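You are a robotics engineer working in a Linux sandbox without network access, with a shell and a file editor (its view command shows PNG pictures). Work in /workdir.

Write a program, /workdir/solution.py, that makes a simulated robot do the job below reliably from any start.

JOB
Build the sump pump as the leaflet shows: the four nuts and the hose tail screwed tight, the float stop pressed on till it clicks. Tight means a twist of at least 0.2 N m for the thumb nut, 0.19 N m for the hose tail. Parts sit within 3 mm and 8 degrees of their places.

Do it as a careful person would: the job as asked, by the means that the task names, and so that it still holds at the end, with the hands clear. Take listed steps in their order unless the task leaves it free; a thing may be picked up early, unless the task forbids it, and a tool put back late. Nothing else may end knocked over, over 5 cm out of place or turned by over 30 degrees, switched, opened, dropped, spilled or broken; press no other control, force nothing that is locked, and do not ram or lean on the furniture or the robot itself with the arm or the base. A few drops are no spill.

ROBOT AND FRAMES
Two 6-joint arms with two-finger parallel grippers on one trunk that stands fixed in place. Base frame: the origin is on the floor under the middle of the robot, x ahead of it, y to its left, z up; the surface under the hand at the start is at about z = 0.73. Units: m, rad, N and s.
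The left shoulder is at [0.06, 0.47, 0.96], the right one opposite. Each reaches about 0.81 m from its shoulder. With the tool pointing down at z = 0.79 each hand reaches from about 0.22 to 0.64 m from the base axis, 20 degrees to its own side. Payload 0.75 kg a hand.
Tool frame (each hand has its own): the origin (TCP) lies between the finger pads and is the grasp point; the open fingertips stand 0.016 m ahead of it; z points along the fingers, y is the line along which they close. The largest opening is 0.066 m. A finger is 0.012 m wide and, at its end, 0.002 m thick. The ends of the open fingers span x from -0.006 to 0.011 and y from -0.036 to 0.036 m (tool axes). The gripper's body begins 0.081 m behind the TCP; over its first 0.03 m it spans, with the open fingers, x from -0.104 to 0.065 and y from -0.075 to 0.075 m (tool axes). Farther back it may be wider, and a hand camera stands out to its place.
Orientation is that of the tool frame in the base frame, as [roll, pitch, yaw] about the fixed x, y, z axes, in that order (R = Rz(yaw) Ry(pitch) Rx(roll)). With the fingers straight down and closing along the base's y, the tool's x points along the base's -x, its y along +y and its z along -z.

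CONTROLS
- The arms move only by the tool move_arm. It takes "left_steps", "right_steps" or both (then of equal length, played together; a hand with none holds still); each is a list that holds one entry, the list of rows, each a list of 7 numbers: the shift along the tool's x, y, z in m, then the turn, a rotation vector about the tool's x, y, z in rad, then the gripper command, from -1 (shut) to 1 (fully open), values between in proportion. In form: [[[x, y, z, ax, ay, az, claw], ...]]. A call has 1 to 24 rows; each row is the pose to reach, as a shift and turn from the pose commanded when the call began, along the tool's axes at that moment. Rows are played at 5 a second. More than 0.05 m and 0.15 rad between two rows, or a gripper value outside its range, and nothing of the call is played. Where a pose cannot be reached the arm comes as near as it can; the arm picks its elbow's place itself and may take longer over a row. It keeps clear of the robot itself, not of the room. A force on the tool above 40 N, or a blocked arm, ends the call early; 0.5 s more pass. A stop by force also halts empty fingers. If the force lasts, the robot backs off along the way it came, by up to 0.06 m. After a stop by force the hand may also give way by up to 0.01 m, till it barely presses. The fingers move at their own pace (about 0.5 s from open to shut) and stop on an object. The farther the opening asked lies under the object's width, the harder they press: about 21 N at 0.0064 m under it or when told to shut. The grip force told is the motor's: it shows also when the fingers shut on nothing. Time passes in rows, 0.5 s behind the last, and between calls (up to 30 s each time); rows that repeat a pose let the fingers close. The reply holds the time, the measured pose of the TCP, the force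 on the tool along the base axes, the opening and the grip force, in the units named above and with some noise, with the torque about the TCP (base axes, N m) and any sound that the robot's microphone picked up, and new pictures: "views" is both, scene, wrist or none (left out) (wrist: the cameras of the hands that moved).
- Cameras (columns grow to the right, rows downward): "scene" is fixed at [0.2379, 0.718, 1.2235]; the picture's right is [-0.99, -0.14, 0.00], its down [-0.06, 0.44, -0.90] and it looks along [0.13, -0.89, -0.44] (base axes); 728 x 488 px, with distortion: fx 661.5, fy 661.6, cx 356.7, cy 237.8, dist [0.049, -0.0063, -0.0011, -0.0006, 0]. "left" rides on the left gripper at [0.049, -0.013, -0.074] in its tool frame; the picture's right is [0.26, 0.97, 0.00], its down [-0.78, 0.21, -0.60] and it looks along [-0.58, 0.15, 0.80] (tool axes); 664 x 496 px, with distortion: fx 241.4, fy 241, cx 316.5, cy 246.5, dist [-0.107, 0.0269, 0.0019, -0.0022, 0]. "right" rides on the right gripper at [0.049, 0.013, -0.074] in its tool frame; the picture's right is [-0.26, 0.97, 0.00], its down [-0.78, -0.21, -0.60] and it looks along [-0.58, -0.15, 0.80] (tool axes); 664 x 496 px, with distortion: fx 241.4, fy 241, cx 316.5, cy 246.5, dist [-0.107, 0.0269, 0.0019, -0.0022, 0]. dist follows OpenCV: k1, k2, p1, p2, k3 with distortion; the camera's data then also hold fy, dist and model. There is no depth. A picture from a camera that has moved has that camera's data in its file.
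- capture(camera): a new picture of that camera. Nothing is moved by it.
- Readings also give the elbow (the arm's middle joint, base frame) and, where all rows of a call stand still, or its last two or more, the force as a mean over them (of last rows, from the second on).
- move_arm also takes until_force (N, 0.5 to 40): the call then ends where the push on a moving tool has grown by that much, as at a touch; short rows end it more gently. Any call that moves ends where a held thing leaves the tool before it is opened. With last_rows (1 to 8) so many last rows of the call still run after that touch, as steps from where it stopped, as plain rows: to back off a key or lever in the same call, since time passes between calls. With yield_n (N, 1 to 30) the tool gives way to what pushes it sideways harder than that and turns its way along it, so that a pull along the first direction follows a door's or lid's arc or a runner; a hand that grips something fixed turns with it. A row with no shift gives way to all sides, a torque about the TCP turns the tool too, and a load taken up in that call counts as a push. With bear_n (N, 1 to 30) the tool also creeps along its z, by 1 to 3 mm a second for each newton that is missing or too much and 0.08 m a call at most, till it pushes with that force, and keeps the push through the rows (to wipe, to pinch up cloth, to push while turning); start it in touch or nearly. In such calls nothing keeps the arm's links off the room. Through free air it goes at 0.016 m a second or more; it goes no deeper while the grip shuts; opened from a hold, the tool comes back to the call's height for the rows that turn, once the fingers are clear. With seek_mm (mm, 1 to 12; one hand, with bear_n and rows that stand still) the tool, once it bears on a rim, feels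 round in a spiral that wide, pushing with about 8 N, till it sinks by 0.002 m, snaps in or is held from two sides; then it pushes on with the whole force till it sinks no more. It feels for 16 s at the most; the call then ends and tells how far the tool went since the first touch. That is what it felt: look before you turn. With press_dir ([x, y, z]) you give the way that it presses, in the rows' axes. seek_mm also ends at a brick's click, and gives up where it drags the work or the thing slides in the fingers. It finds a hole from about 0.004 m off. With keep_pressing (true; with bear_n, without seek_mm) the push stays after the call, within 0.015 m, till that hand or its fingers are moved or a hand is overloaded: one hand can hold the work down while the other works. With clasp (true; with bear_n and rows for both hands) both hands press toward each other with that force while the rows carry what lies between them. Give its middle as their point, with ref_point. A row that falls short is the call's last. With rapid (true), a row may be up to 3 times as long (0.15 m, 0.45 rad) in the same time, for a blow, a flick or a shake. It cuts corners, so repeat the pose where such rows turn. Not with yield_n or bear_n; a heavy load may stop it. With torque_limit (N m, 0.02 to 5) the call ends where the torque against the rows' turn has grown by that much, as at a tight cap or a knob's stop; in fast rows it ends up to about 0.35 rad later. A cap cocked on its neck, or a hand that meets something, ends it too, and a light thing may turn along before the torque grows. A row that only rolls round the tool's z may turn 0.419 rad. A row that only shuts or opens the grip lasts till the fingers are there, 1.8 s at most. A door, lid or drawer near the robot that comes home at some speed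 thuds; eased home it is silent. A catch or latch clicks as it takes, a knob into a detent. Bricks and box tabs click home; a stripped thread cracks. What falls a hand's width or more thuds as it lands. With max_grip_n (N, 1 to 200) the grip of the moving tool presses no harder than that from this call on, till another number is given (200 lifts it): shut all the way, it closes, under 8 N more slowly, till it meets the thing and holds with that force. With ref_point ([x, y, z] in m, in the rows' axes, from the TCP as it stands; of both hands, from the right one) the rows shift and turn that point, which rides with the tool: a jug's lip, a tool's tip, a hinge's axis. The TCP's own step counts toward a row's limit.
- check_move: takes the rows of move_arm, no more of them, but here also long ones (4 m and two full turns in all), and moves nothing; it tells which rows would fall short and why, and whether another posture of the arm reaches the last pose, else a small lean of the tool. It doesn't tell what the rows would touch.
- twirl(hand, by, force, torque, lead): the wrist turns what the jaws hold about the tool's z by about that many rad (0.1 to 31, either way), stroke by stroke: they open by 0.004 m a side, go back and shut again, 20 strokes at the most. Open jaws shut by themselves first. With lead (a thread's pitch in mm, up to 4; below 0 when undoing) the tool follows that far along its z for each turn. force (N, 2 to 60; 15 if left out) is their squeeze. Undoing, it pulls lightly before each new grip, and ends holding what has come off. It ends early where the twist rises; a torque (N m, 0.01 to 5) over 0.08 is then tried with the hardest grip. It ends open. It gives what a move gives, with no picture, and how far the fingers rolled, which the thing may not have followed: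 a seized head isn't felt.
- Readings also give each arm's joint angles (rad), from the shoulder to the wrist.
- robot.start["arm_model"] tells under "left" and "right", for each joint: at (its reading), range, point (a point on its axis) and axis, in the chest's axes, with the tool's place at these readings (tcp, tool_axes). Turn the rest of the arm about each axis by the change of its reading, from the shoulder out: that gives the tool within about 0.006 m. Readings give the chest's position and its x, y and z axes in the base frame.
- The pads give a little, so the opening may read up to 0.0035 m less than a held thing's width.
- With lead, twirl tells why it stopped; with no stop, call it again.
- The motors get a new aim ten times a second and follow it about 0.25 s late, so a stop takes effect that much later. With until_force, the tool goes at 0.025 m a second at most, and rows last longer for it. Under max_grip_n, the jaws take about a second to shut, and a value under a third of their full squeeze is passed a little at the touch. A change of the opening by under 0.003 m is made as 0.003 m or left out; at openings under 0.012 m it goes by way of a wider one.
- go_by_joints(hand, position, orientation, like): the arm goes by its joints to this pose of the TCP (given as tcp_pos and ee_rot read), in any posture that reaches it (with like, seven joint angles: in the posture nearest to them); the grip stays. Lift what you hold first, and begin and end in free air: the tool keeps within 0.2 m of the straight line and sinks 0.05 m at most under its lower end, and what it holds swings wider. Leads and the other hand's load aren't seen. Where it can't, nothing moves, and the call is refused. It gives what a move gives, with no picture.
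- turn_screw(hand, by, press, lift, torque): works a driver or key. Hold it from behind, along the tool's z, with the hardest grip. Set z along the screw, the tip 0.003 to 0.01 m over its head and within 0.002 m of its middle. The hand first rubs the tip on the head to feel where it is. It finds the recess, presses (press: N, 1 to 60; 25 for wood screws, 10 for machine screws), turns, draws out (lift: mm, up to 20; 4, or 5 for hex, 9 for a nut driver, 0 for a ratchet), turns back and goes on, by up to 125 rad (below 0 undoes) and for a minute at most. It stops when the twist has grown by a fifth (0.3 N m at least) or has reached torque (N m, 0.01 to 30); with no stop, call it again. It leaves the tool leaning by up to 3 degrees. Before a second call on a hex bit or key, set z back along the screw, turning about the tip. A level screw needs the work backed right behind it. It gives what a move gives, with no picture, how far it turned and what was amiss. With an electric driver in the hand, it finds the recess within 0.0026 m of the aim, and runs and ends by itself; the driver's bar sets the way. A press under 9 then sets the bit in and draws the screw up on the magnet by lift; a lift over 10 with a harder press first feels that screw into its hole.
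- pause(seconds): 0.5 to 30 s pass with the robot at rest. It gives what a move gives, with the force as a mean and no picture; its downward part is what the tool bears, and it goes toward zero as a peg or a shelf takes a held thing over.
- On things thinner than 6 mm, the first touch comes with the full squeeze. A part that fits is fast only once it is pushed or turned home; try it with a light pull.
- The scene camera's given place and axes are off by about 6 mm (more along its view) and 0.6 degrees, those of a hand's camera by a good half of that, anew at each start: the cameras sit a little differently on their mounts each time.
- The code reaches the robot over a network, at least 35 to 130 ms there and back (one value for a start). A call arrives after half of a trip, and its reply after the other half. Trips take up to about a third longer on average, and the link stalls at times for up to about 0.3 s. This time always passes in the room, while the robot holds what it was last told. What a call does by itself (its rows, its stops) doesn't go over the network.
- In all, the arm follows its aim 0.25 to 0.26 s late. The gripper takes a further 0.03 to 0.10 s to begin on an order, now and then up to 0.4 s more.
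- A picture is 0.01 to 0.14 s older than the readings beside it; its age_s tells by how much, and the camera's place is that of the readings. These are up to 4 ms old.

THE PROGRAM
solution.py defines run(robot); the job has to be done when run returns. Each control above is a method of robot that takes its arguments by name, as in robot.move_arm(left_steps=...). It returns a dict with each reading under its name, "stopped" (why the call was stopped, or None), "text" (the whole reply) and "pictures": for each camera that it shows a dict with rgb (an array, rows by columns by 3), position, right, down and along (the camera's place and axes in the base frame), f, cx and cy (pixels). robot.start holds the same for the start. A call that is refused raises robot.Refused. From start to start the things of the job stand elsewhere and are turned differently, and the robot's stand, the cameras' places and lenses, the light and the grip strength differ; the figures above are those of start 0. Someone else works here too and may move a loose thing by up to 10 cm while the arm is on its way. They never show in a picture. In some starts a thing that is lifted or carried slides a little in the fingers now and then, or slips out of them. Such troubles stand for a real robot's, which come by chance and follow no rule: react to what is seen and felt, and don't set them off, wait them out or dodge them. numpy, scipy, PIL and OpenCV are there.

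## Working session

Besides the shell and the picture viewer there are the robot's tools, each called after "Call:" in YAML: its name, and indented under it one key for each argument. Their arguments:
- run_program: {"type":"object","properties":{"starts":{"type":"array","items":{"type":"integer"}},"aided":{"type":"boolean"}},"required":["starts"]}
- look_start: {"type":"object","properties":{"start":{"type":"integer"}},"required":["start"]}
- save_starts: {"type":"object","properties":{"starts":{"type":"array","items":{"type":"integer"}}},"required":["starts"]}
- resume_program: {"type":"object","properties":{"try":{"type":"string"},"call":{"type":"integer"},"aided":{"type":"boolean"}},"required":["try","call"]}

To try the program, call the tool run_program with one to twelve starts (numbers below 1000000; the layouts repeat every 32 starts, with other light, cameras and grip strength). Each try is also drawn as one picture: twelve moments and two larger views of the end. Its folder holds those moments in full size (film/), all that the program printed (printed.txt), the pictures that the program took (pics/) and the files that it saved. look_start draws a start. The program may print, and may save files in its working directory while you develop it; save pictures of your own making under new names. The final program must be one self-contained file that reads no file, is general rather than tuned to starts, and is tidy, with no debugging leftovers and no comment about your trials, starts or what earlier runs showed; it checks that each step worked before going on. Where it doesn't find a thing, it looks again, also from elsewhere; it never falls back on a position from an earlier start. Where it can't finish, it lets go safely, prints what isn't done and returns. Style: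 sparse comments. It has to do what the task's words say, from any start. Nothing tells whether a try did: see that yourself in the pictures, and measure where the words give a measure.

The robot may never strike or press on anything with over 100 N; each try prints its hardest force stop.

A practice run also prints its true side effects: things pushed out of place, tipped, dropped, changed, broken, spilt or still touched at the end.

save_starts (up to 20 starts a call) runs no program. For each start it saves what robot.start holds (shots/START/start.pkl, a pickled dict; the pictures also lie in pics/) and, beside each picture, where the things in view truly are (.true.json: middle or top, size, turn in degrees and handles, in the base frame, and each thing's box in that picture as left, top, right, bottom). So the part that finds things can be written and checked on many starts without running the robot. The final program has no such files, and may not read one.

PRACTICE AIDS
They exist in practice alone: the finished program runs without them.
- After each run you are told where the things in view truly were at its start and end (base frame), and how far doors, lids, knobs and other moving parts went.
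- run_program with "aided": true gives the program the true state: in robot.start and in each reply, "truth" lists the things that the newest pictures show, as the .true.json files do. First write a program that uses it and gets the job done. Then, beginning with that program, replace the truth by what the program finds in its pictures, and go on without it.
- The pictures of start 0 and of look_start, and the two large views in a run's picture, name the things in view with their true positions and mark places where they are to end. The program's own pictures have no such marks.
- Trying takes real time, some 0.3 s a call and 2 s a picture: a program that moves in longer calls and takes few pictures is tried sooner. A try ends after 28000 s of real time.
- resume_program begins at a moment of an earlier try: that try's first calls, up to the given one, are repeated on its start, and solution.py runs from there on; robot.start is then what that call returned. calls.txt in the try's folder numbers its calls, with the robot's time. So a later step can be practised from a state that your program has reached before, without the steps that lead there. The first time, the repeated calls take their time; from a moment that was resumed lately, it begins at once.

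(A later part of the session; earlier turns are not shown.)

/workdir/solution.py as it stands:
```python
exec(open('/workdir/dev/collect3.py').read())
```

```bash
cd /workdir; cat src/j_handling.py; for f in hooks.py collect3.py det.py det2.py data.py put1.py; do echo "### $f"; cat dev/$f; done
```

```text
# ---------------------------------------------------------------- taking and setting down

SPINS = np.arange(0, 360, 15) * DEG


def spun(T, a):
    return T @ pose(rot(Z * a))


def lifted(T, height):
    return shift(Z * height) @ T


class Handler(Bench):
    """Takes parts and sets them down."""

    def stance(self, arm, part, T, held, width, rise, things):
        """The best tool pose for a part at a pose, with its cost and the opening; None if there is none."""
        options = []
        for spin in SPINS if part.kind.round else [0]:
            tool = spun(T, spin) @ inv(held)
            if tool[2, 2] > -0.1:
                continue
            q, above = reach(arm.shoulder, tool), reach(arm.shoulder, lifted(tool, rise))
            if q is not None and above is not None:
                strain = 2 * max(0, 0.75 - min(q[2], above[2])) + 0.15 * abs(q[3]) + 0.4 * max(0, abs(q[5]) - 2)
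                options.append((strain + abs(tool[2, 1]) + 0.05 * abs(q[5]), tool))
        best = None
        for strain, tool in sorted(options, key=lambda o: o[0]):
            if best and strain >= best[0]:
                break
            for extra, cost in ((0.014, 0), (0.008, 0.3)):
                opening = min(width + extra, OPEN)
                balls = moved(tool, hand_balls(int(opening / MM)))
                away = np.linalg.norm(balls[:, :3] - apply(tool, TIP), axis=1) - opening / 2
                balls[:, 3] += np.clip(0.08 * away, 0, 0.006)
                room = min(clearance(balls + (0, 0, h, 0), things + [(part.kind.shape, T)], 0.006)
                           for h in (0, 0.012, 0.03))
                cost += strain + 250 * max(0, 0.004 - room)
                if room > -0.001 and (best is None or cost < best[0]):
                    best = cost, tool, opening
        return best

    def plan(self, part, T, goal, rise, arms=None):
        """The best way to move a part from one pose to another in one grasp: cost, arm, pose in the hand, stances."""
        best, things = None, self.things(part)
        for held, width, cost in part.kind.grasps:
            for arm in arms or self.arms:
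                if best and cost >= best[0]:
                    return best
                take = self.stance(arm, part, T, held, width, 0.04, things)
                put = take and self.stance(arm, part, goal, held, width, rise, things)
                if put and (best is None or cost + take[0] + put[0] < best[0]):
                    best = cost + take[0] + put[0], arm, held, width, take, put
        return best

    def spots(self, part, R, height=0.0):
        """Free places on the board for a part turned this way."""
        skin = part.kind.shape.skin() @ R.T
        balls = np.c_[skin, np.zeros(len(skin))]
        for x, y in itertools.product(np.arange(-0.12, 0.121, 0.03), np.arange(-0.36, 0.361, 0.03)):
            p = apply(self.board, (x, y, 0)) + Z * height
            if clearance(balls + (*p, 0), self.bodies(part) + [self.leaflet]) > 0.012:
                yield pose(R, p)

    def relay(self, part, goal, rise):
        """A place to set a part down from which it can be brought to its goal, with the plan to get it there."""
        yaws = [0] if part.kind.round else SPINS[::2]
        spots = [T for yaw in yaws for T in self.spots(part, rot(Z * yaw))]
        best = None
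        for T in sorted(spots, key=lambda T: max(norm(T[:3, 3] - arm.shoulder) for arm in self.arms))[:150:3]:
            first = self.plan(part, part.T, T, 0.03)
            second = first and self.plan(part, T, goal, rise)
            if second and (best is None or first[0] + second[0] < best[0]):
                best = first[0] + second[0], T, first
        return best

    def occluders(self, view, part):
        eye, p = view.T[:3, 3], part.middle
        out = []
        for shape, T in self.bodies(part) + [(a.load.kind.shape, a.T @ a.load.held) for a in self.arms
                                             if a.load and a.load is not part]:
            lo, hi = shape.bounds()
            c = apply(T, (lo + hi) / 2)
            u = np.clip((c - eye) @ (p - eye) / norm(p - eye) ** 2, 0, 1)
            if norm(eye + u * (p - eye) - c) < norm(hi - lo) / 2 + 1.3 * part.kind.radius + part.kind.height / 2:
                out.append((shape, T))
        return out

    def see(self, view, part, T, spread, lean=0.02, height=None):
        """Fit a part near a pose; spread is how far off it may be."""
        kind = part.kind
        sigma = [spread, spread, height or spread, lean, lean, 0.002 if kind.round else lean]
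        others = self.occluders(view, part)
        pixels = spread * view.f[0] / norm(apply(T, kind.shape.middle) - view.T[:3, 3])
        spreads = [s for s in (6, 4, 2.5) if s < 1.5 * pixels] + [1.5, 1, 1]
        found = None
        for ring in range(3):
            offsets = [rot(Z * a) @ X * spread * ring for a in np.linspace(0, 2 * np.pi, 6 * ring + 2)[2:]] or [0 * X]
            fits = [fit([view], kind.shape, shift(d) @ T, sigma, spreads, T, others) for d in offsets]
            found = max(fits + [found] * bool(found), key=lambda f: f.score * min(1, f.count / 30))
            if found.score > 0.62 and (ring or pixels < 4 or found.count > 200):
                break
        shot(view, kind, found, others)  #D
        log('  see', kind.name, found.score, int(found.count), gap(T, found.T)[:3] / MM, gap(T, found.T)[3:] / DEG, truly(kind, found.T))  #D
        return found

    def take(self, part, arm, held, width, tool, opening):
        self.use(arm).travel(lifted(tool, 0.045), self.things(), opening)
        arm.go(lifted(tool, 0.045))
        T = tool @ held
        for height, spread in ((0.02, 0.005), (0, 0.0015)):
            found = self.see(arm.picture(), part, T, spread)
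            T = part.T = found.T
            tool = T @ inv(held)
            arm.go(lifted(tool, height), pace=0.006)
            arm.settle(lifted(tool, height), TIP, within=0.0007, tries=3)
        log('at', gap(tool, arm.T)[:3] / MM)  #D
        arm.clasp(0)
        part.held, arm.load = inv(arm.T) @ T, part
        log('grip', arm.width / MM, width / MM, arm.reply[arm.name + '_grip_force'])  #D
        arm.go(lifted(arm.T, 0.03), pace=0.005)
        self.see_load(arm, arm.picture(), 0.0015, 0.06)

    def see_load(self, arm, view, spread=0.001, lean=0.03):
        part = arm.load
        part.T = arm.T @ part.held
        found = self.see(view, part, part.T, spread, lean)
        part.T, part.held = found.T, inv(arm.T) @ found.T
        return found

    def release(self, arm, opening, rise=0.045):
        part = arm.load
        part.T = arm.T @ part.held
        arm.clasp(opening)
        part.held = arm.load = None
        arm.go(lifted(arm.T, rise), pace=0.008)

    def lower(self, arm, goal, floor, stride, force=0.0045):
        """Lower the load along the goal's axis to a height over the goal; False if it is held up on the way."""
        tool, axis = goal @ inv(arm.load.held), goal[:3, 2]
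        aim = arm.height(goal)
        while aim > floor:
            aim = max(aim - stride, floor)
            arm.go(shift(axis * aim) @ tool, pace=0.002, touching=True)
            log('  lower', aim / MM, gap(goal, arm.T @ arm.load.held)[:3] / MM, arm.reply[arm.name + '_wrist_force'])  #D
            if arm.height(goal) > aim + force:
                return False
        return arm.height(goal) < floor + 0.003

    def wiggle(self, arm, goal, radius, press=0.0035):
        """Circle with the load while it presses lightly; True if it sinks."""
        before, poses = arm.height(goal), []
        for k in range(24):
            r = radius * min((k + 1) / 12, (23 - k) / 3, 1)
            poses.append(goal @ shift((r * np.cos(0.8 * k), r * np.sin(0.8 * k), before - press)) @ inv(arm.load.held))
        arm.follow(poses, touching=True)
        log('  wiggle', radius / MM, gap(goal, arm.T @ arm.load.held)[:3] / MM, arm.reply[arm.name + '_wrist_force'])  #D
        return arm.height(goal) < before - 0.0015
### hooks.py
import time as _time
_LOG=[None]; _T0=_time.time()
def log(*a):
    if _LOG[0] is None: _LOG[0]=open('log.txt','w')
    r=_ROBOT[0]
    f=lambda x: (np.array2string(x,precision=1,suppress_small=True,max_line_width=300,separator=',').replace(' ','') if isinstance(x,np.ndarray) else f'{x:.2f}' if isinstance(x,float) else str(x))
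    print(f'[{r.calls if r else 0}]',*map(f,a),file=_LOG[0],flush=True)
_ROBOT=[None]
def note(arm,reply):
    ex=[l for l in reply['text'].split('\n') if not l.startswith(('left_','right_','chest','t:','left joints','right joints','left:','right:')) and l.strip()]
    if ex or reply['stopped']: log('   !!',arm.name,reply['stopped'],ex)
def devrobot(robot):
    r=Rec(robot); _ROBOT[0]=r; return r
_SH=[0]
def shot(view,kind,found,others=()):
    if _ROBOT[0] is None: return
    os.makedirs('fits',exist_ok=True); _SH[0]+=1
    try: Image.fromarray(overlay(view,[(kind.shape,found.T)],s=330,pad=25,others=others,gain=1.5)).save(f"fits/{_ROBOT[0].calls:04d}_{_SH[0]:03d}_{kind.name.split()[-1]}.jpg",quality=88)
    except Exception as e: log('shot failed',e)
KINDS={k.name:k for k in list(globals().values()) if isinstance(k,Kind)}
class _P(pickle.Pickler):
    def persistent_id(s,o):
        if isinstance(o,Kind): return 'K'+o.name
        if isinstance(o,Rec): return 'robot'
        if isinstance(o,View): return 'view'
        if isinstance(o,type) and o.__name__ in globals() and globals()[o.__name__] is o and o.__module__ not in('builtins',) and not o.__module__.startswith(('numpy','scipy')): return 'C'+o.__name__
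def checkpoint(b,tag):
    r=_ROBOT[0]; log('checkpoint',tag,'call',r.calls)
    st={k:v for k,v in b.__dict__.items()}
    with open(f'ck_{tag}.pkl','wb') as f: _P(f).dump((r.calls,st))
def restore(cls,robot,path):
    r=devrobot(robot)
    class U(pickle.Unpickler):
        def persistent_load(s,p): return r if p=='robot' else None if p=='view' else KINDS[p[1:]] if p[0]=='K' else globals()[p[1:]]
    r.calls,st=U(open(path,'rb')).load(); b=cls.__new__(cls); b.__dict__.update(st); return b

def truly(kind,T):
    r=_ROBOT[0]
    if r is None or not r.truth: return ''
    lo,hi=kind.shape.bounds(); m=apply(T,(lo+hi)/2); c=[t for t in r.truth if t['name']==kind.name]
    if not c: return ''
    t=min(c,key=lambda t:norm(m-t['centre'])); d=(m-t['centre'])*1e3
    return f"| err {d[0]:.1f},{d[1]:.1f},{d[2]:.1f} tilt {angle(T[:3,2],Z)/DEG:.1f}/{t['tilt']}"
TRACE=[]
def trace(arm,order,q,moving,touching): TRACE.append((arm.name,order.copy(),q.copy(),arm.reading.copy(),moving.copy(),arm.way.copy(),touching))
### collect3.py
exec(open('/workdir/dev/xarm.py').read())
def run(robot):
    robot=devrobot(robot); b=Handler(robot); t0=time.time(); c0=time.process_time()
    truth={}; pic=Arm.picture; V=[]
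    def picture(arm):
        v=pic(arm); V.append(v)
        for t in robot.truth or []: truth[t['name'],tuple(t['centre'])]=t
        return v
    Arm.picture=picture
    b.calibrate(); n=len(V); log('calibrated',time.time()-t0,time.process_time()-c0,b.arms[0].reply['t']); views=b.survey(); log('surveyed',time.time()-t0,time.process_time()-c0,b.arms[0].reply['t'])
    for v in V: refresh(v)
    pickle.dump(dict(things=list(truth.values()),foot=b.foot.T,views=[packview(v) for v in views],early=[packview(v) for v in V[:n]]),open('data.pkl','wb')); checkpoint(b,'survey')
    rng=np.random.default_rng()
    for arm in b.arms:
        while True:
            T=pose(rot(Z*rng.uniform(-1,1))@rot(Y*rng.choice([0,0,-.3]))@DOWN,(rng.uniform(.35,.5),rng.uniform(-.15,.15)+np.sign(arm.shoulder[1])*.15,.9))
            if reach(arm.shoulder,T) is not None and reach(arm.shoulder,lifted(T,.03)) is not None: break
        b.use(arm).travel(lifted(T,.03),b.things()); TRACE.append('descent')
        for k in range(1,11):
            arm.go(lifted(T,.03-.003*k),pace=.002); log('  d',arm.name,(arm.T-lifted(T,.03-.003*k))[:3,3]/MM)
    pickle.dump(TRACE,open('trace.pkl','wb'))
### det.py
exec(open('/workdir/dev/data.py').read())
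class FA: pass
def wood_of(views,foot):
    a=np.linspace(0,2*np.pi,200,endpoint=False); d=np.c_[np.cos(a),np.sin(a),0*a]; d/=abs(d).max(1)[:,None]
    P=apply(foot,np.vstack([d*(.12+e,.068+e,0)+(-.005,0,-.012) for e in(.015,.025,.035)]))
    return np.median(np.vstack([chroma(v.colours(v.project(P[v.sees(P,[(FOOT.shape,foot)])]))) for v in views]),0)
def prepare(s):
    d,V=loadrun(s); E=[(p['n'],unpack(RUNS[s],p)) for p in d['early']]; A={}
    for n in SH: A[n]=FA(); A[n].name=n; A[n].wood=wood_of([v for m,v in E if m==n],d['foot'])
    for v in V: v.arm=A[v.name]
    return d,V
if __name__=='__main__':
  ims=[]
  for s in map(int,sys.argv[1:]):
    d,V=prepare(s); t=time.time(); m=Map(V); t1=time.time(); B=m.board(); sh=[t for t in d['things'] if t['name']=='ceramic shaft'][0]['centre']
    print(s,V[0].arm.wood,V[-1].arm.wood,'board',B[:2,3]*1e3,heading(B[:3,0])/DEG,apply(inv(B),sh)*1e3,t1-t,time.time()-t1)
    L=m.layers[...,0]; im=sum(L[k][...,None]*np.array(c) for k,c in enumerate([(90,60,20),(0,0,255),(0,255,0),(255,0,0),(255,255,0),(255,0,255),(90,90,90),(-60,-60,-60)]))
    e=np.clip(m.layer(GREY)[...,1]*400,0,255)
    ims+=[np.clip(im,0,255).astype(np.uint8)[::-1,::-1],np.repeat(e[::-1,::-1,None],3,2).astype(np.uint8)]
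  mont(ims,'/tmp/m.png',2)
### det2.py
_n=__name__; __name__='x'; exec(open('/workdir/dev/det.py').read())
OUT=[]
def log(*a): OUT.append(' '.join(np.array2string(x,precision=0,max_line_width=300).replace('.','') if isinstance(x,np.ndarray) else str(x) for x in a))
ORDER=[CASING,MOTOR,FLOAT,SEAL,VALVE,STOP,NUT,IMPELLER,SCREEN,WASHER,TAIL,BUSH,SHAFT]
def plan_image(V,parts,B):
    im=Image.fromarray(mosaic(V)[0]).point(lambda v:255*(v/255)**.75); d=ImageDraw.Draw(im)
    for k,sc,T in parts:
        for p in apply(T,k.shape.outline(apply(inv(T),T[:3,3]+Z*3),.003)[0]): d.point(((.48-p[1])*1e3,(.75-p[0])*1e3),fill=(0,255,255))
        p=T[:3,3]; d.text(((.48-p[1])*1e3+10,(.75-p[0])*1e3+8),f'{k.name.split()[-1]} {sc*100:.0f} {angle(T[:3,2],Z)/DEG:.0f}',fill=(0,0,0))
    c=(.48-B[1,3])*1e3; r=(.75-B[0,3])*1e3
    return np.array(im.crop((int(c-470),int(r-230),int(c+470),int(r+230))))
for s in map(int,sys.argv[1:]):
    d,V=prepare(s); t0=time.time(); m=Map(V); B=m.board(); bodies=[(FOOT.shape,d['foot'])]; parts=[]; OUT.clear(); bad=[]
    for k in ORDER:
        t=time.time(); F=[(x.score,x.T) for x in find(V,m,B,k,k.number,bodies,bool(k.rack))[:k.number]]; r=[]
        tr=[t for t in d['things'] if t['name']==('stop' if k is STOP else k.name)]
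        for sc,T in F:
            bodies.append((k.shape,T)); parts.append((k,sc,T)); lo,hi=k.shape.bounds(); c=apply(T,(lo+hi)/2); u=min(tr,key=lambda t:norm(c-t['centre'])) if tr else None
            tl=angle(T[:3,2],Z)/DEG
            r.append(f"{sc*100:.0f}:"+(f"{((c-u['centre'])*1e3).round().astype(int).tolist()} {tl:.0f}/{u['tilt']}" if u and (norm(c-u['centre'])<.02 or k.number==1) else f'?{tl:.0f}'))
            if u and norm(c-u['centre'])<.02 and abs(tl-u['tilt'])>10: bad.append(k.name+' tilt '+r[-1])
        for u in tr:
            if not any(norm(apply(T,sum(k.shape.bounds())/2)-u['centre'])<.012 for _,T in F): bad.append(k.name+' MISSED')
        if len(F)<k.number: bad.append(k.name+' few')
        OUT.append(f'{k.name} {time.time()-t:.1f}s '+' '.join(r))
    open(f'/tmp/det{s}.txt','w').write('\n'.join(OUT)+'\n'); print('start',s,f'{time.time()-t0:.0f}s','min',min((round(float(p[1]),2),p[0].name) for p in parts),bad,flush=True)
    Image.fromarray(plan_image(V,parts,B)).save(f'/tmp/det{s}.png')
### data.py
exec(open('/workdir/dev/xarm.py').read())
RUNS={int(r.split('start')[1]):r for r in sorted(glob.glob('/workdir/runs/037_start*'))}
RUNS=dict(sorted(RUNS.items()))
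def loadrun(s):
    run=RUNS[s]; d=pickle.load(open(run+'/data.pkl','rb'))
    V=[unpack(run,p) for p in d['views']]
    for v,p in zip(V,d['views']): v.name=p['n']
    return d,V
### put1.py
exec(open('/workdir/dev/xarm.py').read()); exec(open('/workdir/dev/seed0.py').read())
def fetch(b,part,base,home,clear):
    goal=base.T@home; pl=b.plan(part,part.T,goal,clear+.015)
    if pl is None:
        t=time.time(); c,T,(cost,arm,held,width,take,put)=b.relay(part,goal,clear+.015)
        log('relay',c,T[:3,3]*1e3,cost,arm.name,angle(held[:3,2],-Z)/DEG,take[0],put[0],time.time()-t)
        b.take(part,arm,held,width,*take[1:]); T=put[1]@held
        arm.travel(lifted(T,.03)@inv(part.held),b.things()); b.see_load(arm,arm.picture()); arm.settle(lifted(T,.008)@inv(part.held),within=.001); b.lower(arm,T,-.008,.004); b.release(arm,put[2])
        part.T=b.see(arm.picture(),part,part.T,.003).T
        pl=b.plan(part,part.T,goal,clear+.015)
    cost,arm,held,width,take,put=pl
    log('plan',part.kind.name,cost,arm.name,angle(held[:3,2],-Z)/DEG,take[0],put[0])
    b.take(part,arm,held,width,*take[1:])
    return arm,inv(base.T)@put[1]@held,put[2]
def move_foot(b,T):
    D=T@inv(b.foot.T)
    for p in b.parts:
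        if p.fitted: p.T=D@p.T
def look_base(b,v,base,sp):
    f=b.see(v,b.foot,b.foot.T,sp)
    if f.score>.5 and f.count>60: move_foot(b,f.T)
    if base.kind is SHAFT:
        f=max((fit([v],SHAFT.shape,b.foot.T@shift(Z*.004)@pose(rot(d)),[.0004,.0004,.0005,.05,.05,.002],(3,2,1,1),b.foot.T@shift(Z*.004),b.occluders(v,base)) for d in [0*X]+[rot(Z*a)@X*.04 for a in SPINS[::4]]),key=lambda f:f.score)
        log('  shaft',f.score,f.count,gap(b.foot.T,f.T)[3:]/DEG); shot(v,SHAFT,f,b.occluders(v,base))
        if f.count>20: base.T=f.T
    elif base is not b.foot: base.T=b.see(v,base,base.T,.001).T
def put(b,part,base,home,entry,clear=None,release=True,peek=0,floor=-.005):
    clear=clear or entry
    arm,home,opening=fetch(b,part,base,home,clear)
    tool=base.T@shift(Z*(clear+.015))@home@inv(part.held)
    arm.travel(shift(-unit(tool[:3,0]*(1,1,0))*peek)@tool,b.things())
    for h,sp in((clear+.008,.004),(entry+.004,.001)):
        v=arm.picture(); b.see_load(arm,v); look_base(b,v,base,sp)
        arm.settle(base.T@shift(Z*h)@home@inv(part.held),part.held[:3,3],tries=2)
    arm.settle(base.T@shift(Z*(entry+.002))@home@inv(part.held),part.held[:3,3],tries=3); goal=base.T@home
    log('  start',gap(goal,arm.T@part.held)[:3]/MM,gap(goal,arm.T@part.held)[3:]/DEG)
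    for r in (.0015,.003,.003,None):
        ok=b.lower(arm,goal,max(entry-.01,floor),.003) and b.lower(arm,goal,floor,.006)
        if arm.height(goal)<.002 or r is None: break
        b.wiggle(arm,goal,r)
    left=arm.height(goal); v=arm.picture(); b.see_load(arm,v)
    if not release or left>.004: checkpoint(b,'held'); assert not release; return arm
    arm.go(arm.T,touching=True); b.release(arm,opening); part.fitted=True
    v=arm.picture(); look_base(b,v,b.foot,.001); part.T=b.see(v,part,part.T,.002).T
    log('RESULT',part.kind.name,left/MM,(inv(b.foot.T)@part.T)[:3,3]/MM,angle(part.T[:3,2],Z)/DEG)
    checkpoint(b,part.kind.name.split()[-1])
def fitted(b,k): return [p for p in b.parts if p.kind is k and p.fitted][0]
```

```bash
cd /workdir; for f in xarm.py lib.py ed.py offline.py rec.py fits.py seed0.py; do echo "### $f"; cat dev/$f; done; cat tools_truth.py; ls runs; ls runs/037_start1; ls shots/0
```

```text
### xarm.py
exec(open('/workdir/dev/lib.py').read())
from rec import *
SH={'left':np.array([.06,.47,.96]),'right':np.array([.06,-.47,.96])}
def readT(r,n): return pose(Rotation.from_euler('xyz',r[n+'_ee_rot']).as_matrix(),r[n+'_tcp_pos'])
def readq(r,n):
    q=np.array(r[n+'_joint angles'])[[0,1,3,4,5,6]]
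    return q*([-1,1,1,-1,1,-1] if n=='left' else 1)
def okq(q): return q is not None and (q>LOW+.03).all() and (q<HIGH-.03).all() and q[2]>.4 and q[4]>.25
class XArm:
    def __init__(s,robot,n): s.r=robot; s.n=n; s.sh=SH[n]; s.last=robot.start; s.T=readT(s.last,n); s.g=1.
    def sync(s,T):
        s.r.tag=(s.n,T); s.last=s.r.go_by_joints(hand=s.n,position=T[:3,3].tolist(),orientation=Rotation.from_matrix(T[:3,:3]).as_euler('xyz').tolist()); s.T=T
    def rows(s,P,g=None,**kw):
        s.g=s.g if g is None else g
        s.r.tag=(s.n,P[-1])
        s.last=s.r.move_arm(**{s.n+'_steps':[[[*gap(s.T,T).tolist(),s.g] for T in P]]},**kw); s.T=P[-1]
        ex=[l for l in s.last['text'].split('\n') if not l.startswith(('left_','right_','chest','t:','left joints','right joints'))]
        if ex: print('   !!',ex)
    def go(s,T,g=None,hold=0,st=.04,n=1,**kw):
        x=gap(s.T,T); n=max(n,int(np.ceil(max(norm(x[:3])/st,norm(x[3:])/.14))))
        P=[s.T@step(x*k/n) for k in range(1,n+1)]+[T]*hold
        while len(P)>24: s.rows(P[:20]); P=P[20:]
        s.rows(P,g,**kw)
    def show(s,tag=''):
        l=s.last; M=readT(l,s.n)
        print(tag,'t',l['t'],'err',((M-s.T)[:3,3]*1e3).round(1),'dq',((solve(s.sh,M)-solve(s.sh,s.T))*1e3).round(1),'F',l[s.n+'_wrist_force'],'M',l[s.n+'_moment'],'w',l[s.n+'_grip_width'],l[s.n+'_grip_force'])
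exec(open('/workdir/dev/hooks.py').read())
class FakeRobot:
    def __init__(s,start): s.start=start
def startviews(s):
    d=pickle.load(open(f'/workdir/shots/{s}/start.pkl','rb')); out=[]
    for n in SH:
        R=FakeRobot(d); R.capture=lambda camera:d; a=Arm(R,n); v=a.picture(); a.find_fingers(v); out.append(a.picture())
    return out
def packview(v):
    return dict(n=v.arm.name,number=v.number,T=v.T,reading=v.reading,width=v.width,mount=v.arm.mount,offsets=v.arm.offsets.copy())
def unpack(run,p):
    files=sorted(glob.glob(run+f"/pics/*_{p['n']}.png"),key=lambda a:int(a.split('/')[-1].split('_')[0]))
    path=files[p['number']]; v=View(loadpic(path),p['T']); v.path=path; v.width=p['width']; v.tool=p['T']@inv(p['mount'])
    v.free=finger_depth(v,v.tool,v.width); return v
def mosaic(views,z=.745,pitch=.001):
    xs=np.arange(.75,.18,-pitch); ys=np.arange(.48,-.72,-pitch); P=np.stack([*np.meshgrid(xs,ys,indexing='ij'),np.full((len(xs),len(ys)),z)],-1)
    out=np.zeros(P.shape[:2]+(3,),np.uint8); best=np.full(P.shape[:2],9.); cnt=np.zeros(P.shape[:2])
    for v in views:
        uv=v.project(P).astype(np.float32); d=np.linalg.norm(P-v.T[:3,3],axis=-1); ok=v.shows(uv,10)&(apply(inv(v.T),P)[...,2]>0.03); c=d*d/(v.T[2,3]-z); m=ok&(c<best); best[m]=c[m]; out[m]=cv2.remap(v.rgb,uv,None,1)[m]; cnt+=ok&(c<.45)
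    return out,best,cnt
### lib.py
import glob,json,pickle,sys,os,time
from PIL import Image,ImageDraw
for _f in sorted(glob.glob('/workdir/src/*.py')): exec(compile(open(_f).read(),_f,'exec'))
sys.path.insert(0,'/workdir/dev')
from mont import mont,zoom
np.set_printoptions(precision=2,suppress=True,linewidth=200)
def loadpic(path):
    p=json.load(open(path.replace('.png','.json'))); p['rgb']=np.array(Image.open(path).convert('RGB')); return p
def load(path): 
    v=View(loadpic(path)); v.path=path; return v
def overlay(view,items,box=None,s=3,gain=1.3,pad=12,others=()):
    E=[Edges(view,sh,T,4,others) for sh,T in items]
    if box is None:
        uv=np.concatenate([e.uv for e in E]+[view.project(items[0][1][:3,3])[None]]); box=(*np.maximum(uv.min(0)-pad,0).astype(int),*np.minimum(uv.max(0)+pad,view.size).astype(int))
    box=tuple(int(b) for b in box)
    if s is None or s>20: s=max(1,int((s or 400)/max(box[2]-box[0],box[3]-box[1])))
    im=zoom(view.rgb,box,s,None,gain,step=1000); d=ImageDraw.Draw(im)
    for e in E:
        for (u,v),q,w in zip((e.uv+.5-box[:2])*s,e.support(),e.weight):
            if w>0.05: d.rectangle([u-.5,v-.5,u+.5,v+.5],fill=(0,255,0) if q>.4 else (255,0,255))
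    return np.array(im)
def refine(make,g,obs,free,sigma,iters=8,spreads=None,gs=2.,verbose=True,tie=None):
    """obs: list of [view,T]; g dict of geometry"""
    g0=dict(g); g=dict(g)
    for it in range(iters):
        s=(spreads or [2,1.5,1.2,1,1,.8,.8,.8,.8,.8,.8,.8])[it]
        sh=make(**g); var=[make(**{**g,k:g[k]+1e-4}) for k in free]
        n=len(free)+6*len(obs); H=np.zeros((n,n)); b=np.zeros(n); sc=[]
        for i,(v,T) in enumerate(obs):
            e=Edges(v,sh,T,int(2.5*s+2)); C=inv(v.T)@T; eye=inv(C)[:3,3]; sp=3.0*norm(eye-sh.middle)/v.f[0]
            J=np.zeros((len(e.P),n))
            for j,u in enumerate(var):
                P=u.outline(eye,sp)[0]
                if len(P)==len(sh.outline(eye,sp)[0]): J[:,j]=((P[e.index]-e.P)*e.J[:,:3]).sum(1)/1e-4
            o=len(free)+6*i; J[:,o:o+6]=e.J
            d,sure=e.match(np.zeros(len(e.P)),s); w=e.weight*sure
            H+=J.T@(J*w[:,None]); b+=J.T@(w*d); H[o:o+6,o:o+6]+=np.diag(np.asarray(sigma)**-2.); sc.append(e.weight@e.support()/e.weight.sum())
        if tie is not None:
            m=len(obs); G=np.concatenate([gap(obs[0][1],T) for v,T in obs]); W=np.kron(np.eye(m)-1/m,np.diag(np.asarray(tie)**-2.)); o=len(free); H[o:,o:]+=W; b[o:]-=W@G
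        for j,k in enumerate(free): H[j,j]+=gs**-2; b[j]-=(g[k]-g0[k])*gs**-2
        x=np.linalg.solve(H,b)
        for j,k in enumerate(free): g[k]+=x[j]
        for i,o in enumerate(obs): o[1]=o[1]@step(x[len(free)+6*i:][:6])
    if verbose:
        sd=np.sqrt(np.diag(np.linalg.inv(H))); print(', '.join(f'{k}={g[k]:.2f}({sd[j]:.2f})' for j,k in enumerate(free))); print('scores',np.array(sc))
    return g
def dark_fingers(v):
    m=np.ones(v.rgb.shape[:2],np.uint8)
    poly=[[(0,345),(241,217),(255,236),(225,430),(200,496),(0,496)],[(386,180),(664,204),(664,496),(500,496),(495,420),(387,208)],[(0,470),(664,455),(664,496),(0,496)]]
    if 'left' in v.path: poly=[[(0,215),(241,187),(240,218),(135,450),(130,496),(0,496)],[(391,240),(401,226),(664,352),(664,496),(440,496),(420,430)],[(0,455),(664,470),(664,496),(0,496)]]
    for p in poly: cv2.fillPoly(m,[np.array(p)],0)
    v.free=cv2.erode(m,np.ones((7,7),np.uint8)); return v
### ed.py
def sub(f,a,b,n=1):
    f='/workdir/src/'+f if not f.startswith('/') else f
    s=open(f).read(); assert a in s,(f,a); assert n!=1 or s.count(a)==1,('ambiguous',f,a); open(f,'w').write(s.replace(a,b))
def between(f,a,b,new):
    f='/workdir/src/'+f; s=open(f).read(); i=s.index(a); j=s.index(b,i) if b else len(s); open(f,'w').write(s[:i]+new+s[j:])
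### offline.py
exec(open('/workdir/dev/put1.py').read())
def log(*a):
    f=lambda x: (np.array2string(x,precision=1,suppress_small=True,max_line_width=300,separator=',').replace(' ','') if isinstance(x,np.ndarray) else f'{x:.2f}' if isinstance(x,float) else str(x))
    print(*map(f,a))
def thaw(path,cls=None):
    class U(pickle.Unpickler):
        def persistent_load(s,p): return None if p in('robot','view') else KINDS[p[1:]] if p[0]=='K' else globals()[p[1:]]
    _,st=U(open(path,'rb')).load(); cls=cls or Handler; b=cls.__new__(cls); b.__dict__.update(st); return b
def tilt(h): return round(np.arctan2(-h[0,2],-h[2,2])/DEG)
### rec.py
import pickle
class Rec:
    """logs all calls; pictures are referenced by their number per camera"""
    def __init__(s,robot):
        s.robot=robot; s.Refused=robot.Refused; s.start=robot.start; s.n={}; s.f=open('log.pkl','wb'); s.calls=0; s.tag=None; s.truth=None; s.put('start',{},robot.start)
    def put(s,name,kw,r):
        d={k:v for k,v in r.items() if k!='pictures'}; d['pics']={}
        for c,p in (r.get('pictures') or {}).items():
            d['pics'][c]=s.n.get(c,0); p['number']=s.n.get(c,0); s.truth=r.get('truth'); s.n[c]=s.n.get(c,0)+1
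        pickle.dump((name,kw,d,s.tag),s.f); s.f.flush()
    def __getattr__(s,name):
        def f(**kw):
            r=getattr(s.robot,name)(**kw); s.calls+=1; s.put(name,kw,r); return r
        return f
def readlog(d):
    import glob
    L=[]; f=open(d+'/log.pkl','rb'); files={c:sorted(glob.glob(d+f'/pics/*_{c}.png'),key=lambda a:int(a.split('/')[-1].split('_')[0])) for c in('left','right','scene')}
    while True:
        try: L.append(pickle.load(f))
        except EOFError: break
        L[-1][2]['files']={c:files[c][k] for c,k in L[-1][2]['pics'].items() if k<len(files[c])}
    return L
### fits.py
import sys,glob
sys.path.insert(0,'/workdir/dev')
from PIL import Image,ImageDraw
run=glob.glob(f'/workdir/runs/{sys.argv[1]}*')[0]; a,b=int(sys.argv[2]),int(sys.argv[3]); S=int(sys.argv[4]) if len(sys.argv)>4 else 220; pat=sys.argv[5] if len(sys.argv)>5 else ''
F=[f for f in sorted(glob.glob(run+'/fits/*')) if a<=int(f.split('/')[-1][:4])<=b and pat in f.split('/')[-1]][:30]; cols=min(len(F),1320//S)
m=Image.new('RGB',(S*cols,S*((len(F)+cols-1)//cols)))
for k,f in enumerate(F):
    i=Image.open(f); s=S/max(i.size); i=i.resize((int(i.width*s),int(i.height*s)),Image.LANCZOS); ImageDraw.Draw(i).text((2,2),f.split('/')[-1][:-4],fill=(0,255,255)); m.paste(i,(k%cols*S,k//cols*S))
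m.save('/tmp/m.png')
### seed0.py
def seed(b):
    things=pickle.load(open('/workdir/runs/017_start0/data.pkl','rb'))['things']
    things+=[dict(name='thumb nut',centre=[.504,-.325,.749]),dict(name='thumb nut',centre=[.585,-.257,.749])]
    for t in things:
        k=KINDS['float stop' if t['name']=='stop' else t['name']]
        if k is FOOT: continue
        R=rot(Z*t.get('yaw',0)*DEG); p=np.array([*t['centre'][:2],t.get('foot_top_z',[BOARD])[0]])
        if k is CASING: p-=R@[.025,0,0]
        b.parts.append(Part(k,pose(R,p)))
        if k is SHAFT: b.fixtures.append((Shape().tube(10.7,0,11.3,4.4),shift(p)))
    b.unknown=[]
def get(b,k): return [p for p in b.parts if p.kind is k and not p.fitted][0]
import json,glob,sys
def truth(s):
    d={}
    for c in ('scene','right','left'):
        for t in json.load(open(f'shots/{s}/pics/000_{c}.true.json'))['things']:
            d[(t['name'],tuple(t['centre']))]=t
    return list(d.values())
if __name__=='__main__':
  for s in sys.argv[1:]:
    print('--',s)
    for t in truth(s): print('  ',t['name'],t['centre'],t['size'],t['yaw'],t['tilt'],{k:v for k,v in t.items() if k not in('name','centre','size','yaw','tilt','box')})
002_start1
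004_start0
005_start0
006_start1
007_start0
008_start1
008_start22
008_start26
008_start6
009_start0
010_start0
011_start0
012_start0
013_start1
014_start0
014_start2
015_start0
016_start0
017_start0
018_start0
019_start0
020_start0
021_start0
022_start0
023_start0
024_start0
025_start0
026_start0
027_start0
028_start0
029_start0
030_start0
031_start0
032_start0
033_start0
034_start0
035_start0
036_start0
037_start1
037_start11
037_start13
037_start14
037_start15
037_start18
037_start23
037_start24
037_start27
037_start4
037_start5
037_start8
calls.txt
ck_survey.pkl
data.pkl
film
film.png
log.pkl
log.txt
pics
printed.txt
solution.py
trace.pkl
pics
start.pkl
```

View /workdir/start0/pics/000_scene.png

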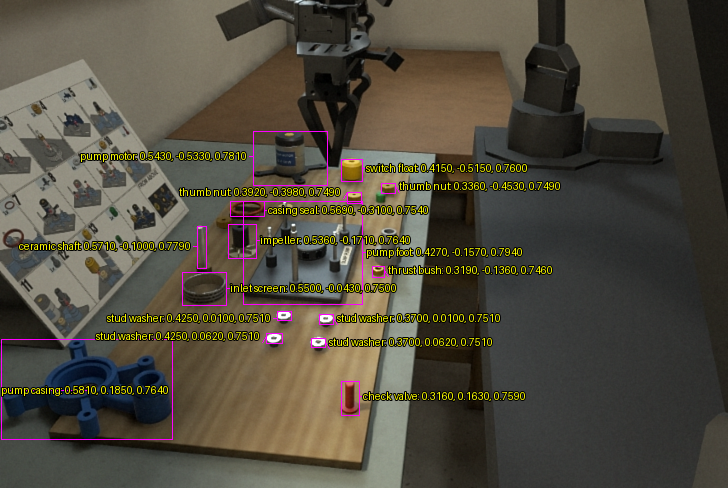

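```bash
cd /workdir; python3 tools_truth.py 0 | cut -c1-220; cat runs/036_start0/solution.py; cat runs/035_start0/solution.py | head -60; tail -50 runs/036_start0/log.txt | cut -c1-200
```

```text
-- 0
   pump foot [0.427, -0.157, 0.794] [0.24, 0.136, 0.105] -89.0 0 {'foot_top_z': [0.742, 0.847]}
   inlet screen [0.55, -0.043, 0.75] [0.058, 0.058, 0.017] -95.0 0 {'foot_top_z': [0.742, 0.759]}
   ceramic shaft [0.571, -0.1, 0.779] [0.008, 0.008, 0.074] -89.0 0 {'foot_top_z': [0.742, 0.816]}
   thrust bush [0.319, -0.136, 0.746] [0.017, 0.017, 0.009] 70.0 0 {'foot_top_z': [0.742, 0.751]}
   pump casing [0.581, 0.185, 0.764] [0.162, 0.112, 0.044] 168.0 0 {'foot_top_z': [0.742, 0.786]}
   impeller [0.536, -0.171, 0.764] [0.044, 0.044, 0.044] 13.0 0 {'foot_top_z': [0.742, 0.786]}
   casing seal [0.569, -0.31, 0.754] [0.059, 0.059, 0.005] -89.0 0 {'foot_top_z': [0.752, 0.757]}
   pump motor [0.543, -0.533, 0.781] [0.116, 0.116, 0.078] 164.0 0 {'foot_top_z': [0.742, 0.82]}
   stud washer [0.425, 0.01, 0.751] [0.018, 0.018, 0.002] -89.0 0 {'foot_top_z': [0.75, 0.752]}
   stud washer [0.425, 0.062, 0.751] [0.018, 0.018, 0.002] -89.0 0 {'foot_top_z': [0.75, 0.752]}
   stud washer [0.37, 0.01, 0.751] [0.018, 0.018, 0.002] -89.0 0 {'foot_top_z': [0.75, 0.752]}
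   stud washer [0.37, 0.062, 0.751] [0.018, 0.018, 0.002] -89.0 0 {'foot_top_z': [0.75, 0.752]}
   check valve [0.316, 0.163, 0.759] [0.019, 0.019, 0.034] 38.0 0 {'foot_top_z': [0.742, 0.776]}
   switch float [0.415, -0.515, 0.76] [0.042, 0.042, 0.036] -21.0 0 {'foot_top_z': [0.742, 0.778]}
   thumb nut [0.336, -0.453, 0.749] [0.026, 0.026, 0.014] -96.0 0 {'foot_top_z': [0.742, 0.756]}
   thumb nut [0.392, -0.398, 0.749] [0.026, 0.026, 0.014] 144.0 0 {'foot_top_z': [0.742, 0.756]}
exec(open('/workdir/dev/put1.py').read())
def run(robot):
    b=restore(Handler,robot,'/workdir/runs/034_start0/ck_nut.pkl'); robot=b.robot
    arm=b.arms[0]; p=arm.load; arm.load=p.held=None; p.T=b.foot.T@shift(np.array([*STUDS[0],50])*MM); p.fitted=True
    cas=fitted(b,CASING); fitted(b,MOTOR).T=b.foot.T@shift(Z*.042)
    def tr(n):
        arm.picture(); log('   truth',[(t['centre'],t['yaw'],t['tilt'],t['size']) for t in robot.truth if t['name']==n or t['name']=='pump foot'])
    put(b,get(b,VALVE),cas,shift(np.array([*OUTLET,20])*MM),.024,floor=-.001); tr('check valve')
    put(b,get(b,FLOAT),b.foot,shift(np.array([*ROD,8])*MM),.084,floor=-.004); tr('switch float')
    p=get(b,STOP); arm=put(b,p,b.foot,shift(np.array([*ROD,82])*MM),.010,floor=.003,release=False); tr('float stop')
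    goal=b.foot.T@shift(np.array([*ROD,82])*MM); R=(inv(goal)@arm.T@p.held); R[:3,3]=0; goal=goal@R
    for d in range(0,32,4):
        arm.go(lifted(goal,-d*MM)@inv(p.held),touching=True,pace=.002); log('press',d,gap(goal,arm.T@p.held)[:3]/MM,arm.reply[arm.name+'_wrist_force'],arm.width*1e3)
        if 'click' in arm.reply['text']: break
    arm.go(arm.T); tr('float stop'); b.release(arm,.028); tr('float stop'); p.fitted=True
    p=get(b,TAIL); arm=put(b,p,cas,shift(np.array([*OUTLET,33])*MM),.011,.02,floor=.003,release=False); tr('hose tail')
exec(open('/workdir/dev/put1.py').read())
def run(robot):
    b=restore(Handler,robot,'/workdir/runs/034_start0/ck_nut.pkl'); robot=b.robot
    arm=b.arms[0]; p=arm.load; arm.load=None
    v=arm.picture(); look_base(b,v,b.foot,.001)
    goal=b.foot.T@shift(np.array([*STUDS[0],50])*MM)@pose(rot(Z*45*DEG))
    def show(tag,pt=TIP):
        r=arm.reply; log(tag,'t',r['t'],apply(inv(goal)@arm.T,pt)/MM,'y axis',heading((inv(goal)@arm.T)[:3,1])/DEG-90,r['right_wrist_force'],r['right_moment'],r['right_grip_width']*1e3,r['stopped'] and r['stopped'][:30])
    def tr():
        arm.picture(); log('   truth',[(t['centre'],t['yaw'],t['tilt']) for t in robot.truth if t['name']=='thumb nut' and t['centre'][2]>.79 or t['name']=='pump foot'])
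    for zt in (8,3,-1):
        held=inv(grip(25.5,zt)[0]@pose(DOWN)@shift(-TIP))
        def at(a,h=0): return goal@shift(Z*h)@pose(rot(Z*a*DEG))@inv(held)
        for lim in (.15,.2,.25,.3,.35,.4,.5):
            arm.go(at(20),.032,hold=1); arm.go(at(20)); arm.clasp(0); show('  held')
            s=arm.follow([at(a) for a in np.linspace(17,-20,12)],touching=True,torque_limit=lim); show(f'z{zt} limit {lim}')
            arm.clasp(.032)
            if not s: break
        tr()
[685] press 4 [-8.1,4.2,-19.] [-5.2, -2.5, -10.3] 10.90
[686] press 8 [-8.,4.1,-19.] [-5.9, -4.2, -5.6] 10.90
[687] press 12 [-7.7,3.9,-19.1] [-9.3, -7.9, -2.8] 10.90
[688] press 16 [-7.3,3.7,-20.] [-8.5, -7.4, 1.8] 10.90
[689] press 20 [-7.3,3.3,-22.4] [-11.9, -9.8, 17.1] 10.40
[690] press 24 [-6.9,2.8,-22.6] [-10.4, -8.2, 20.4] 10.10
[691] press 28 [-6.3,2.2,-23.7] [-7.6, -6.3, 23.2] 10.10
[693]    truth [([0.428, -0.157, 0.794], -90.0, 0, [0.24, 0.136, 0.105]), ([0.427, -0.064, 0.845], -160.0, 0, [0.018, 0.018, 0.016])]
[696]    truth [([0.428, -0.157, 0.794], -90.0, 0, [0.24, 0.136, 0.105]), ([0.427, -0.064, 0.845], -160.0, 0, [0.018, 0.018, 0.016])]
[696] plan hose tail 0.08 right 0.00 0.05 0.03
[699]   see hose tail 0.62 158 [2.4,-0.8,-0.7] [-0.2,1.1,0.] | err -5.1,-2.0,-0.6 tilt 1.1/0
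[704]   see hose tail 0.62 220 [0.1,0.2,0.5] [0.1,0.1,0.] | err -5.3,-1.9,-0.1 tilt 1.2/0
[708] at [0.8,0.4,0.3]
[709] grip 40.90 41.00 20.70
[711]   see hose tail 0.58 286 [0.6,0.6,1.2] [-0.4,-0.8,0.] | err -6.0,-2.4,0.2 tilt 0.6/0
[713]   see hose tail 0.33 292 [-0.7,-0.2,-0.7] [-1.,-1.9,-0.] | err -3.8,-4.0,-2.9 tilt 4.4/8
[713]   see pump foot 0.15 261 [-9.1,6.2,0.5] [2.1,-0.1,0.7] | err -25.5,21.2,-8.8 tilt 4.0/0
[713]   see pump casing 0.17 180 [0.5,2.4,-1.] [-0.9,0.2,-0.] | err -32.1,10.2,-10.9 tilt 1.8/0
[716]   see hose tail 0.33 278 [-1.,0.8,2.] [2.5,-2.,-0.] | err -3.3,-4.2,-1.1 tilt 3.5/19
[716]   see pump foot 0.09 192 [-1.3,0.4,1.2] [-0.3,0.6,0.7] | err -56.9,20.7,-9.1 tilt 1.8/0
[716]   see pump casing 0.16 231 [0.,1.6,-1.5] [-2.1,-0.5,0.4] | err -63.6,17.4,-12.2 tilt 2.6/0
[717]    !! right stopped in row 2 (right hand): the force on the tool passed its limit at 43 N (the readings are from after the stop); the commanded pose is now the measured one ['stops so far: 1, th
[719]    !! right stopped in row 2 (right hand): the force on the tool passed its limit at 42 N (the readings are from after the stop); the commanded pose is now the measured one ['stops so far: 2, th
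[721]    !! right stopped in row 2 (right hand): the force on the tool passed its limit at 44 N (the readings are from after the stop); the commanded pose is now the measured one ['stops so far: 3, th
[723]    !! right stopped in row 2 (right hand): the force on the tool passed its limit at 44 N (the readings are from after the stop); the commanded pose is now the measured one ['stops so far: 4, th
[725]    !! right stopped in row 2 (right hand): the force on the tool passed its limit at 47 N (the readings are from after the stop); the commanded pose is now the measured one ['stops so far: 5, th
[725]   start [-47.6,11.9,22.4] [-1.,2.9,6.8]
[727]    !! right stopped in row 11 (right hand): the force on the tool passed its limit at 41 N (the readings are from after the stop); the commanded pose is now the measured one ['stops so far: 6, t
[727]   lower 19.39 [-47.6,12.2,22.7] [-2.8, -2.2, 3.5]
[729]    !! right stopped in row 10 (right hand): the force on the tool passed its limit at 41 N (the readings are from after the stop); the commanded pose is now the measured one ['stops so far: 7, t
[729]   lower 16.39 [-46.,12.5,23.] [-1.7, -2.1, 4.2]
[731]    !! right stopped in row 3 (right hand): the force on the tool passed its limit at 55 N (the readings are from after the stop); the commanded pose is now the measured one ['stops so far: 8, th
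[731]   wiggle 1.50 [-42.9,12.5,22.6] [-1.4, 0.1, 5.6]
[733]    !! right None ['stops so far: 8, the hardest at 55 N']
[734]    !! right None ['stops so far: 8, the hardest at 55 N']
[734]   lower 19.55 [-14.1,18.,26.6] [-24.6, -0.5, 21.2]
[735]    !! right stopped in row 3 (right hand): the force on the tool passed its limit at 46 N (the readings are from after the stop); the commanded pose is now the measured one ['stops so far: 9, th
[735]   wiggle 3.00 [-42.8,13.7,22.2] [-10.9, -6.7, 4.9]
[737]    !! right stopped in row 15 (right hand): the force on the tool passed its limit at 44 N (the readings are from after the stop); the commanded pose is now the measured one ['stops so far: 10, 
[737]   lower 19.18 [-45.7,14.4,22.1] [-1.4, -0.1, 1.5]
[739]    !! right stopped in row 12 (right hand): the force on the tool passed its limit at 43 N (the readings are from after the stop); the commanded pose is now the measured one ['stops so far: 11, 
[739]   lower 16.18 [-46.1,14.6,22.] [-0.8, -0.6, 2.2]
[741]    !! right stopped in row 3 (right hand): the force on the tool passed its limit at 53 N (the readings are from after the stop); the commanded pose is now the measured one ['stops so far: 12, t
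[741]   wiggle 3.00 [-41.8,13.9,21.9] [-1.1, 0.0, 4.2]
[743]    !! right None ['stops so far: 12, the hardest at 55 N']
[744]    !! right None ['stops so far: 12, the hardest at 55 N']
[744]   lower 18.87 [-14.3,17.9,25.4] [-23.6, -1.4, 21.1]
[745]   see hose tail 0.35 278 [0.,0.6,1.8] [1.9,-1.4,0.] | err -2.8,-5.3,0.1 tilt 4.1/17
[745] checkpoint held call 745
[746]    truth [([0.488, -0.177, 0.799], -68.0, 5, [0.24, 0.136, 0.105]), ([0.436, -0.226, 0.847], 163.0, 17, [0.042, 0.042, 0.048])]
```

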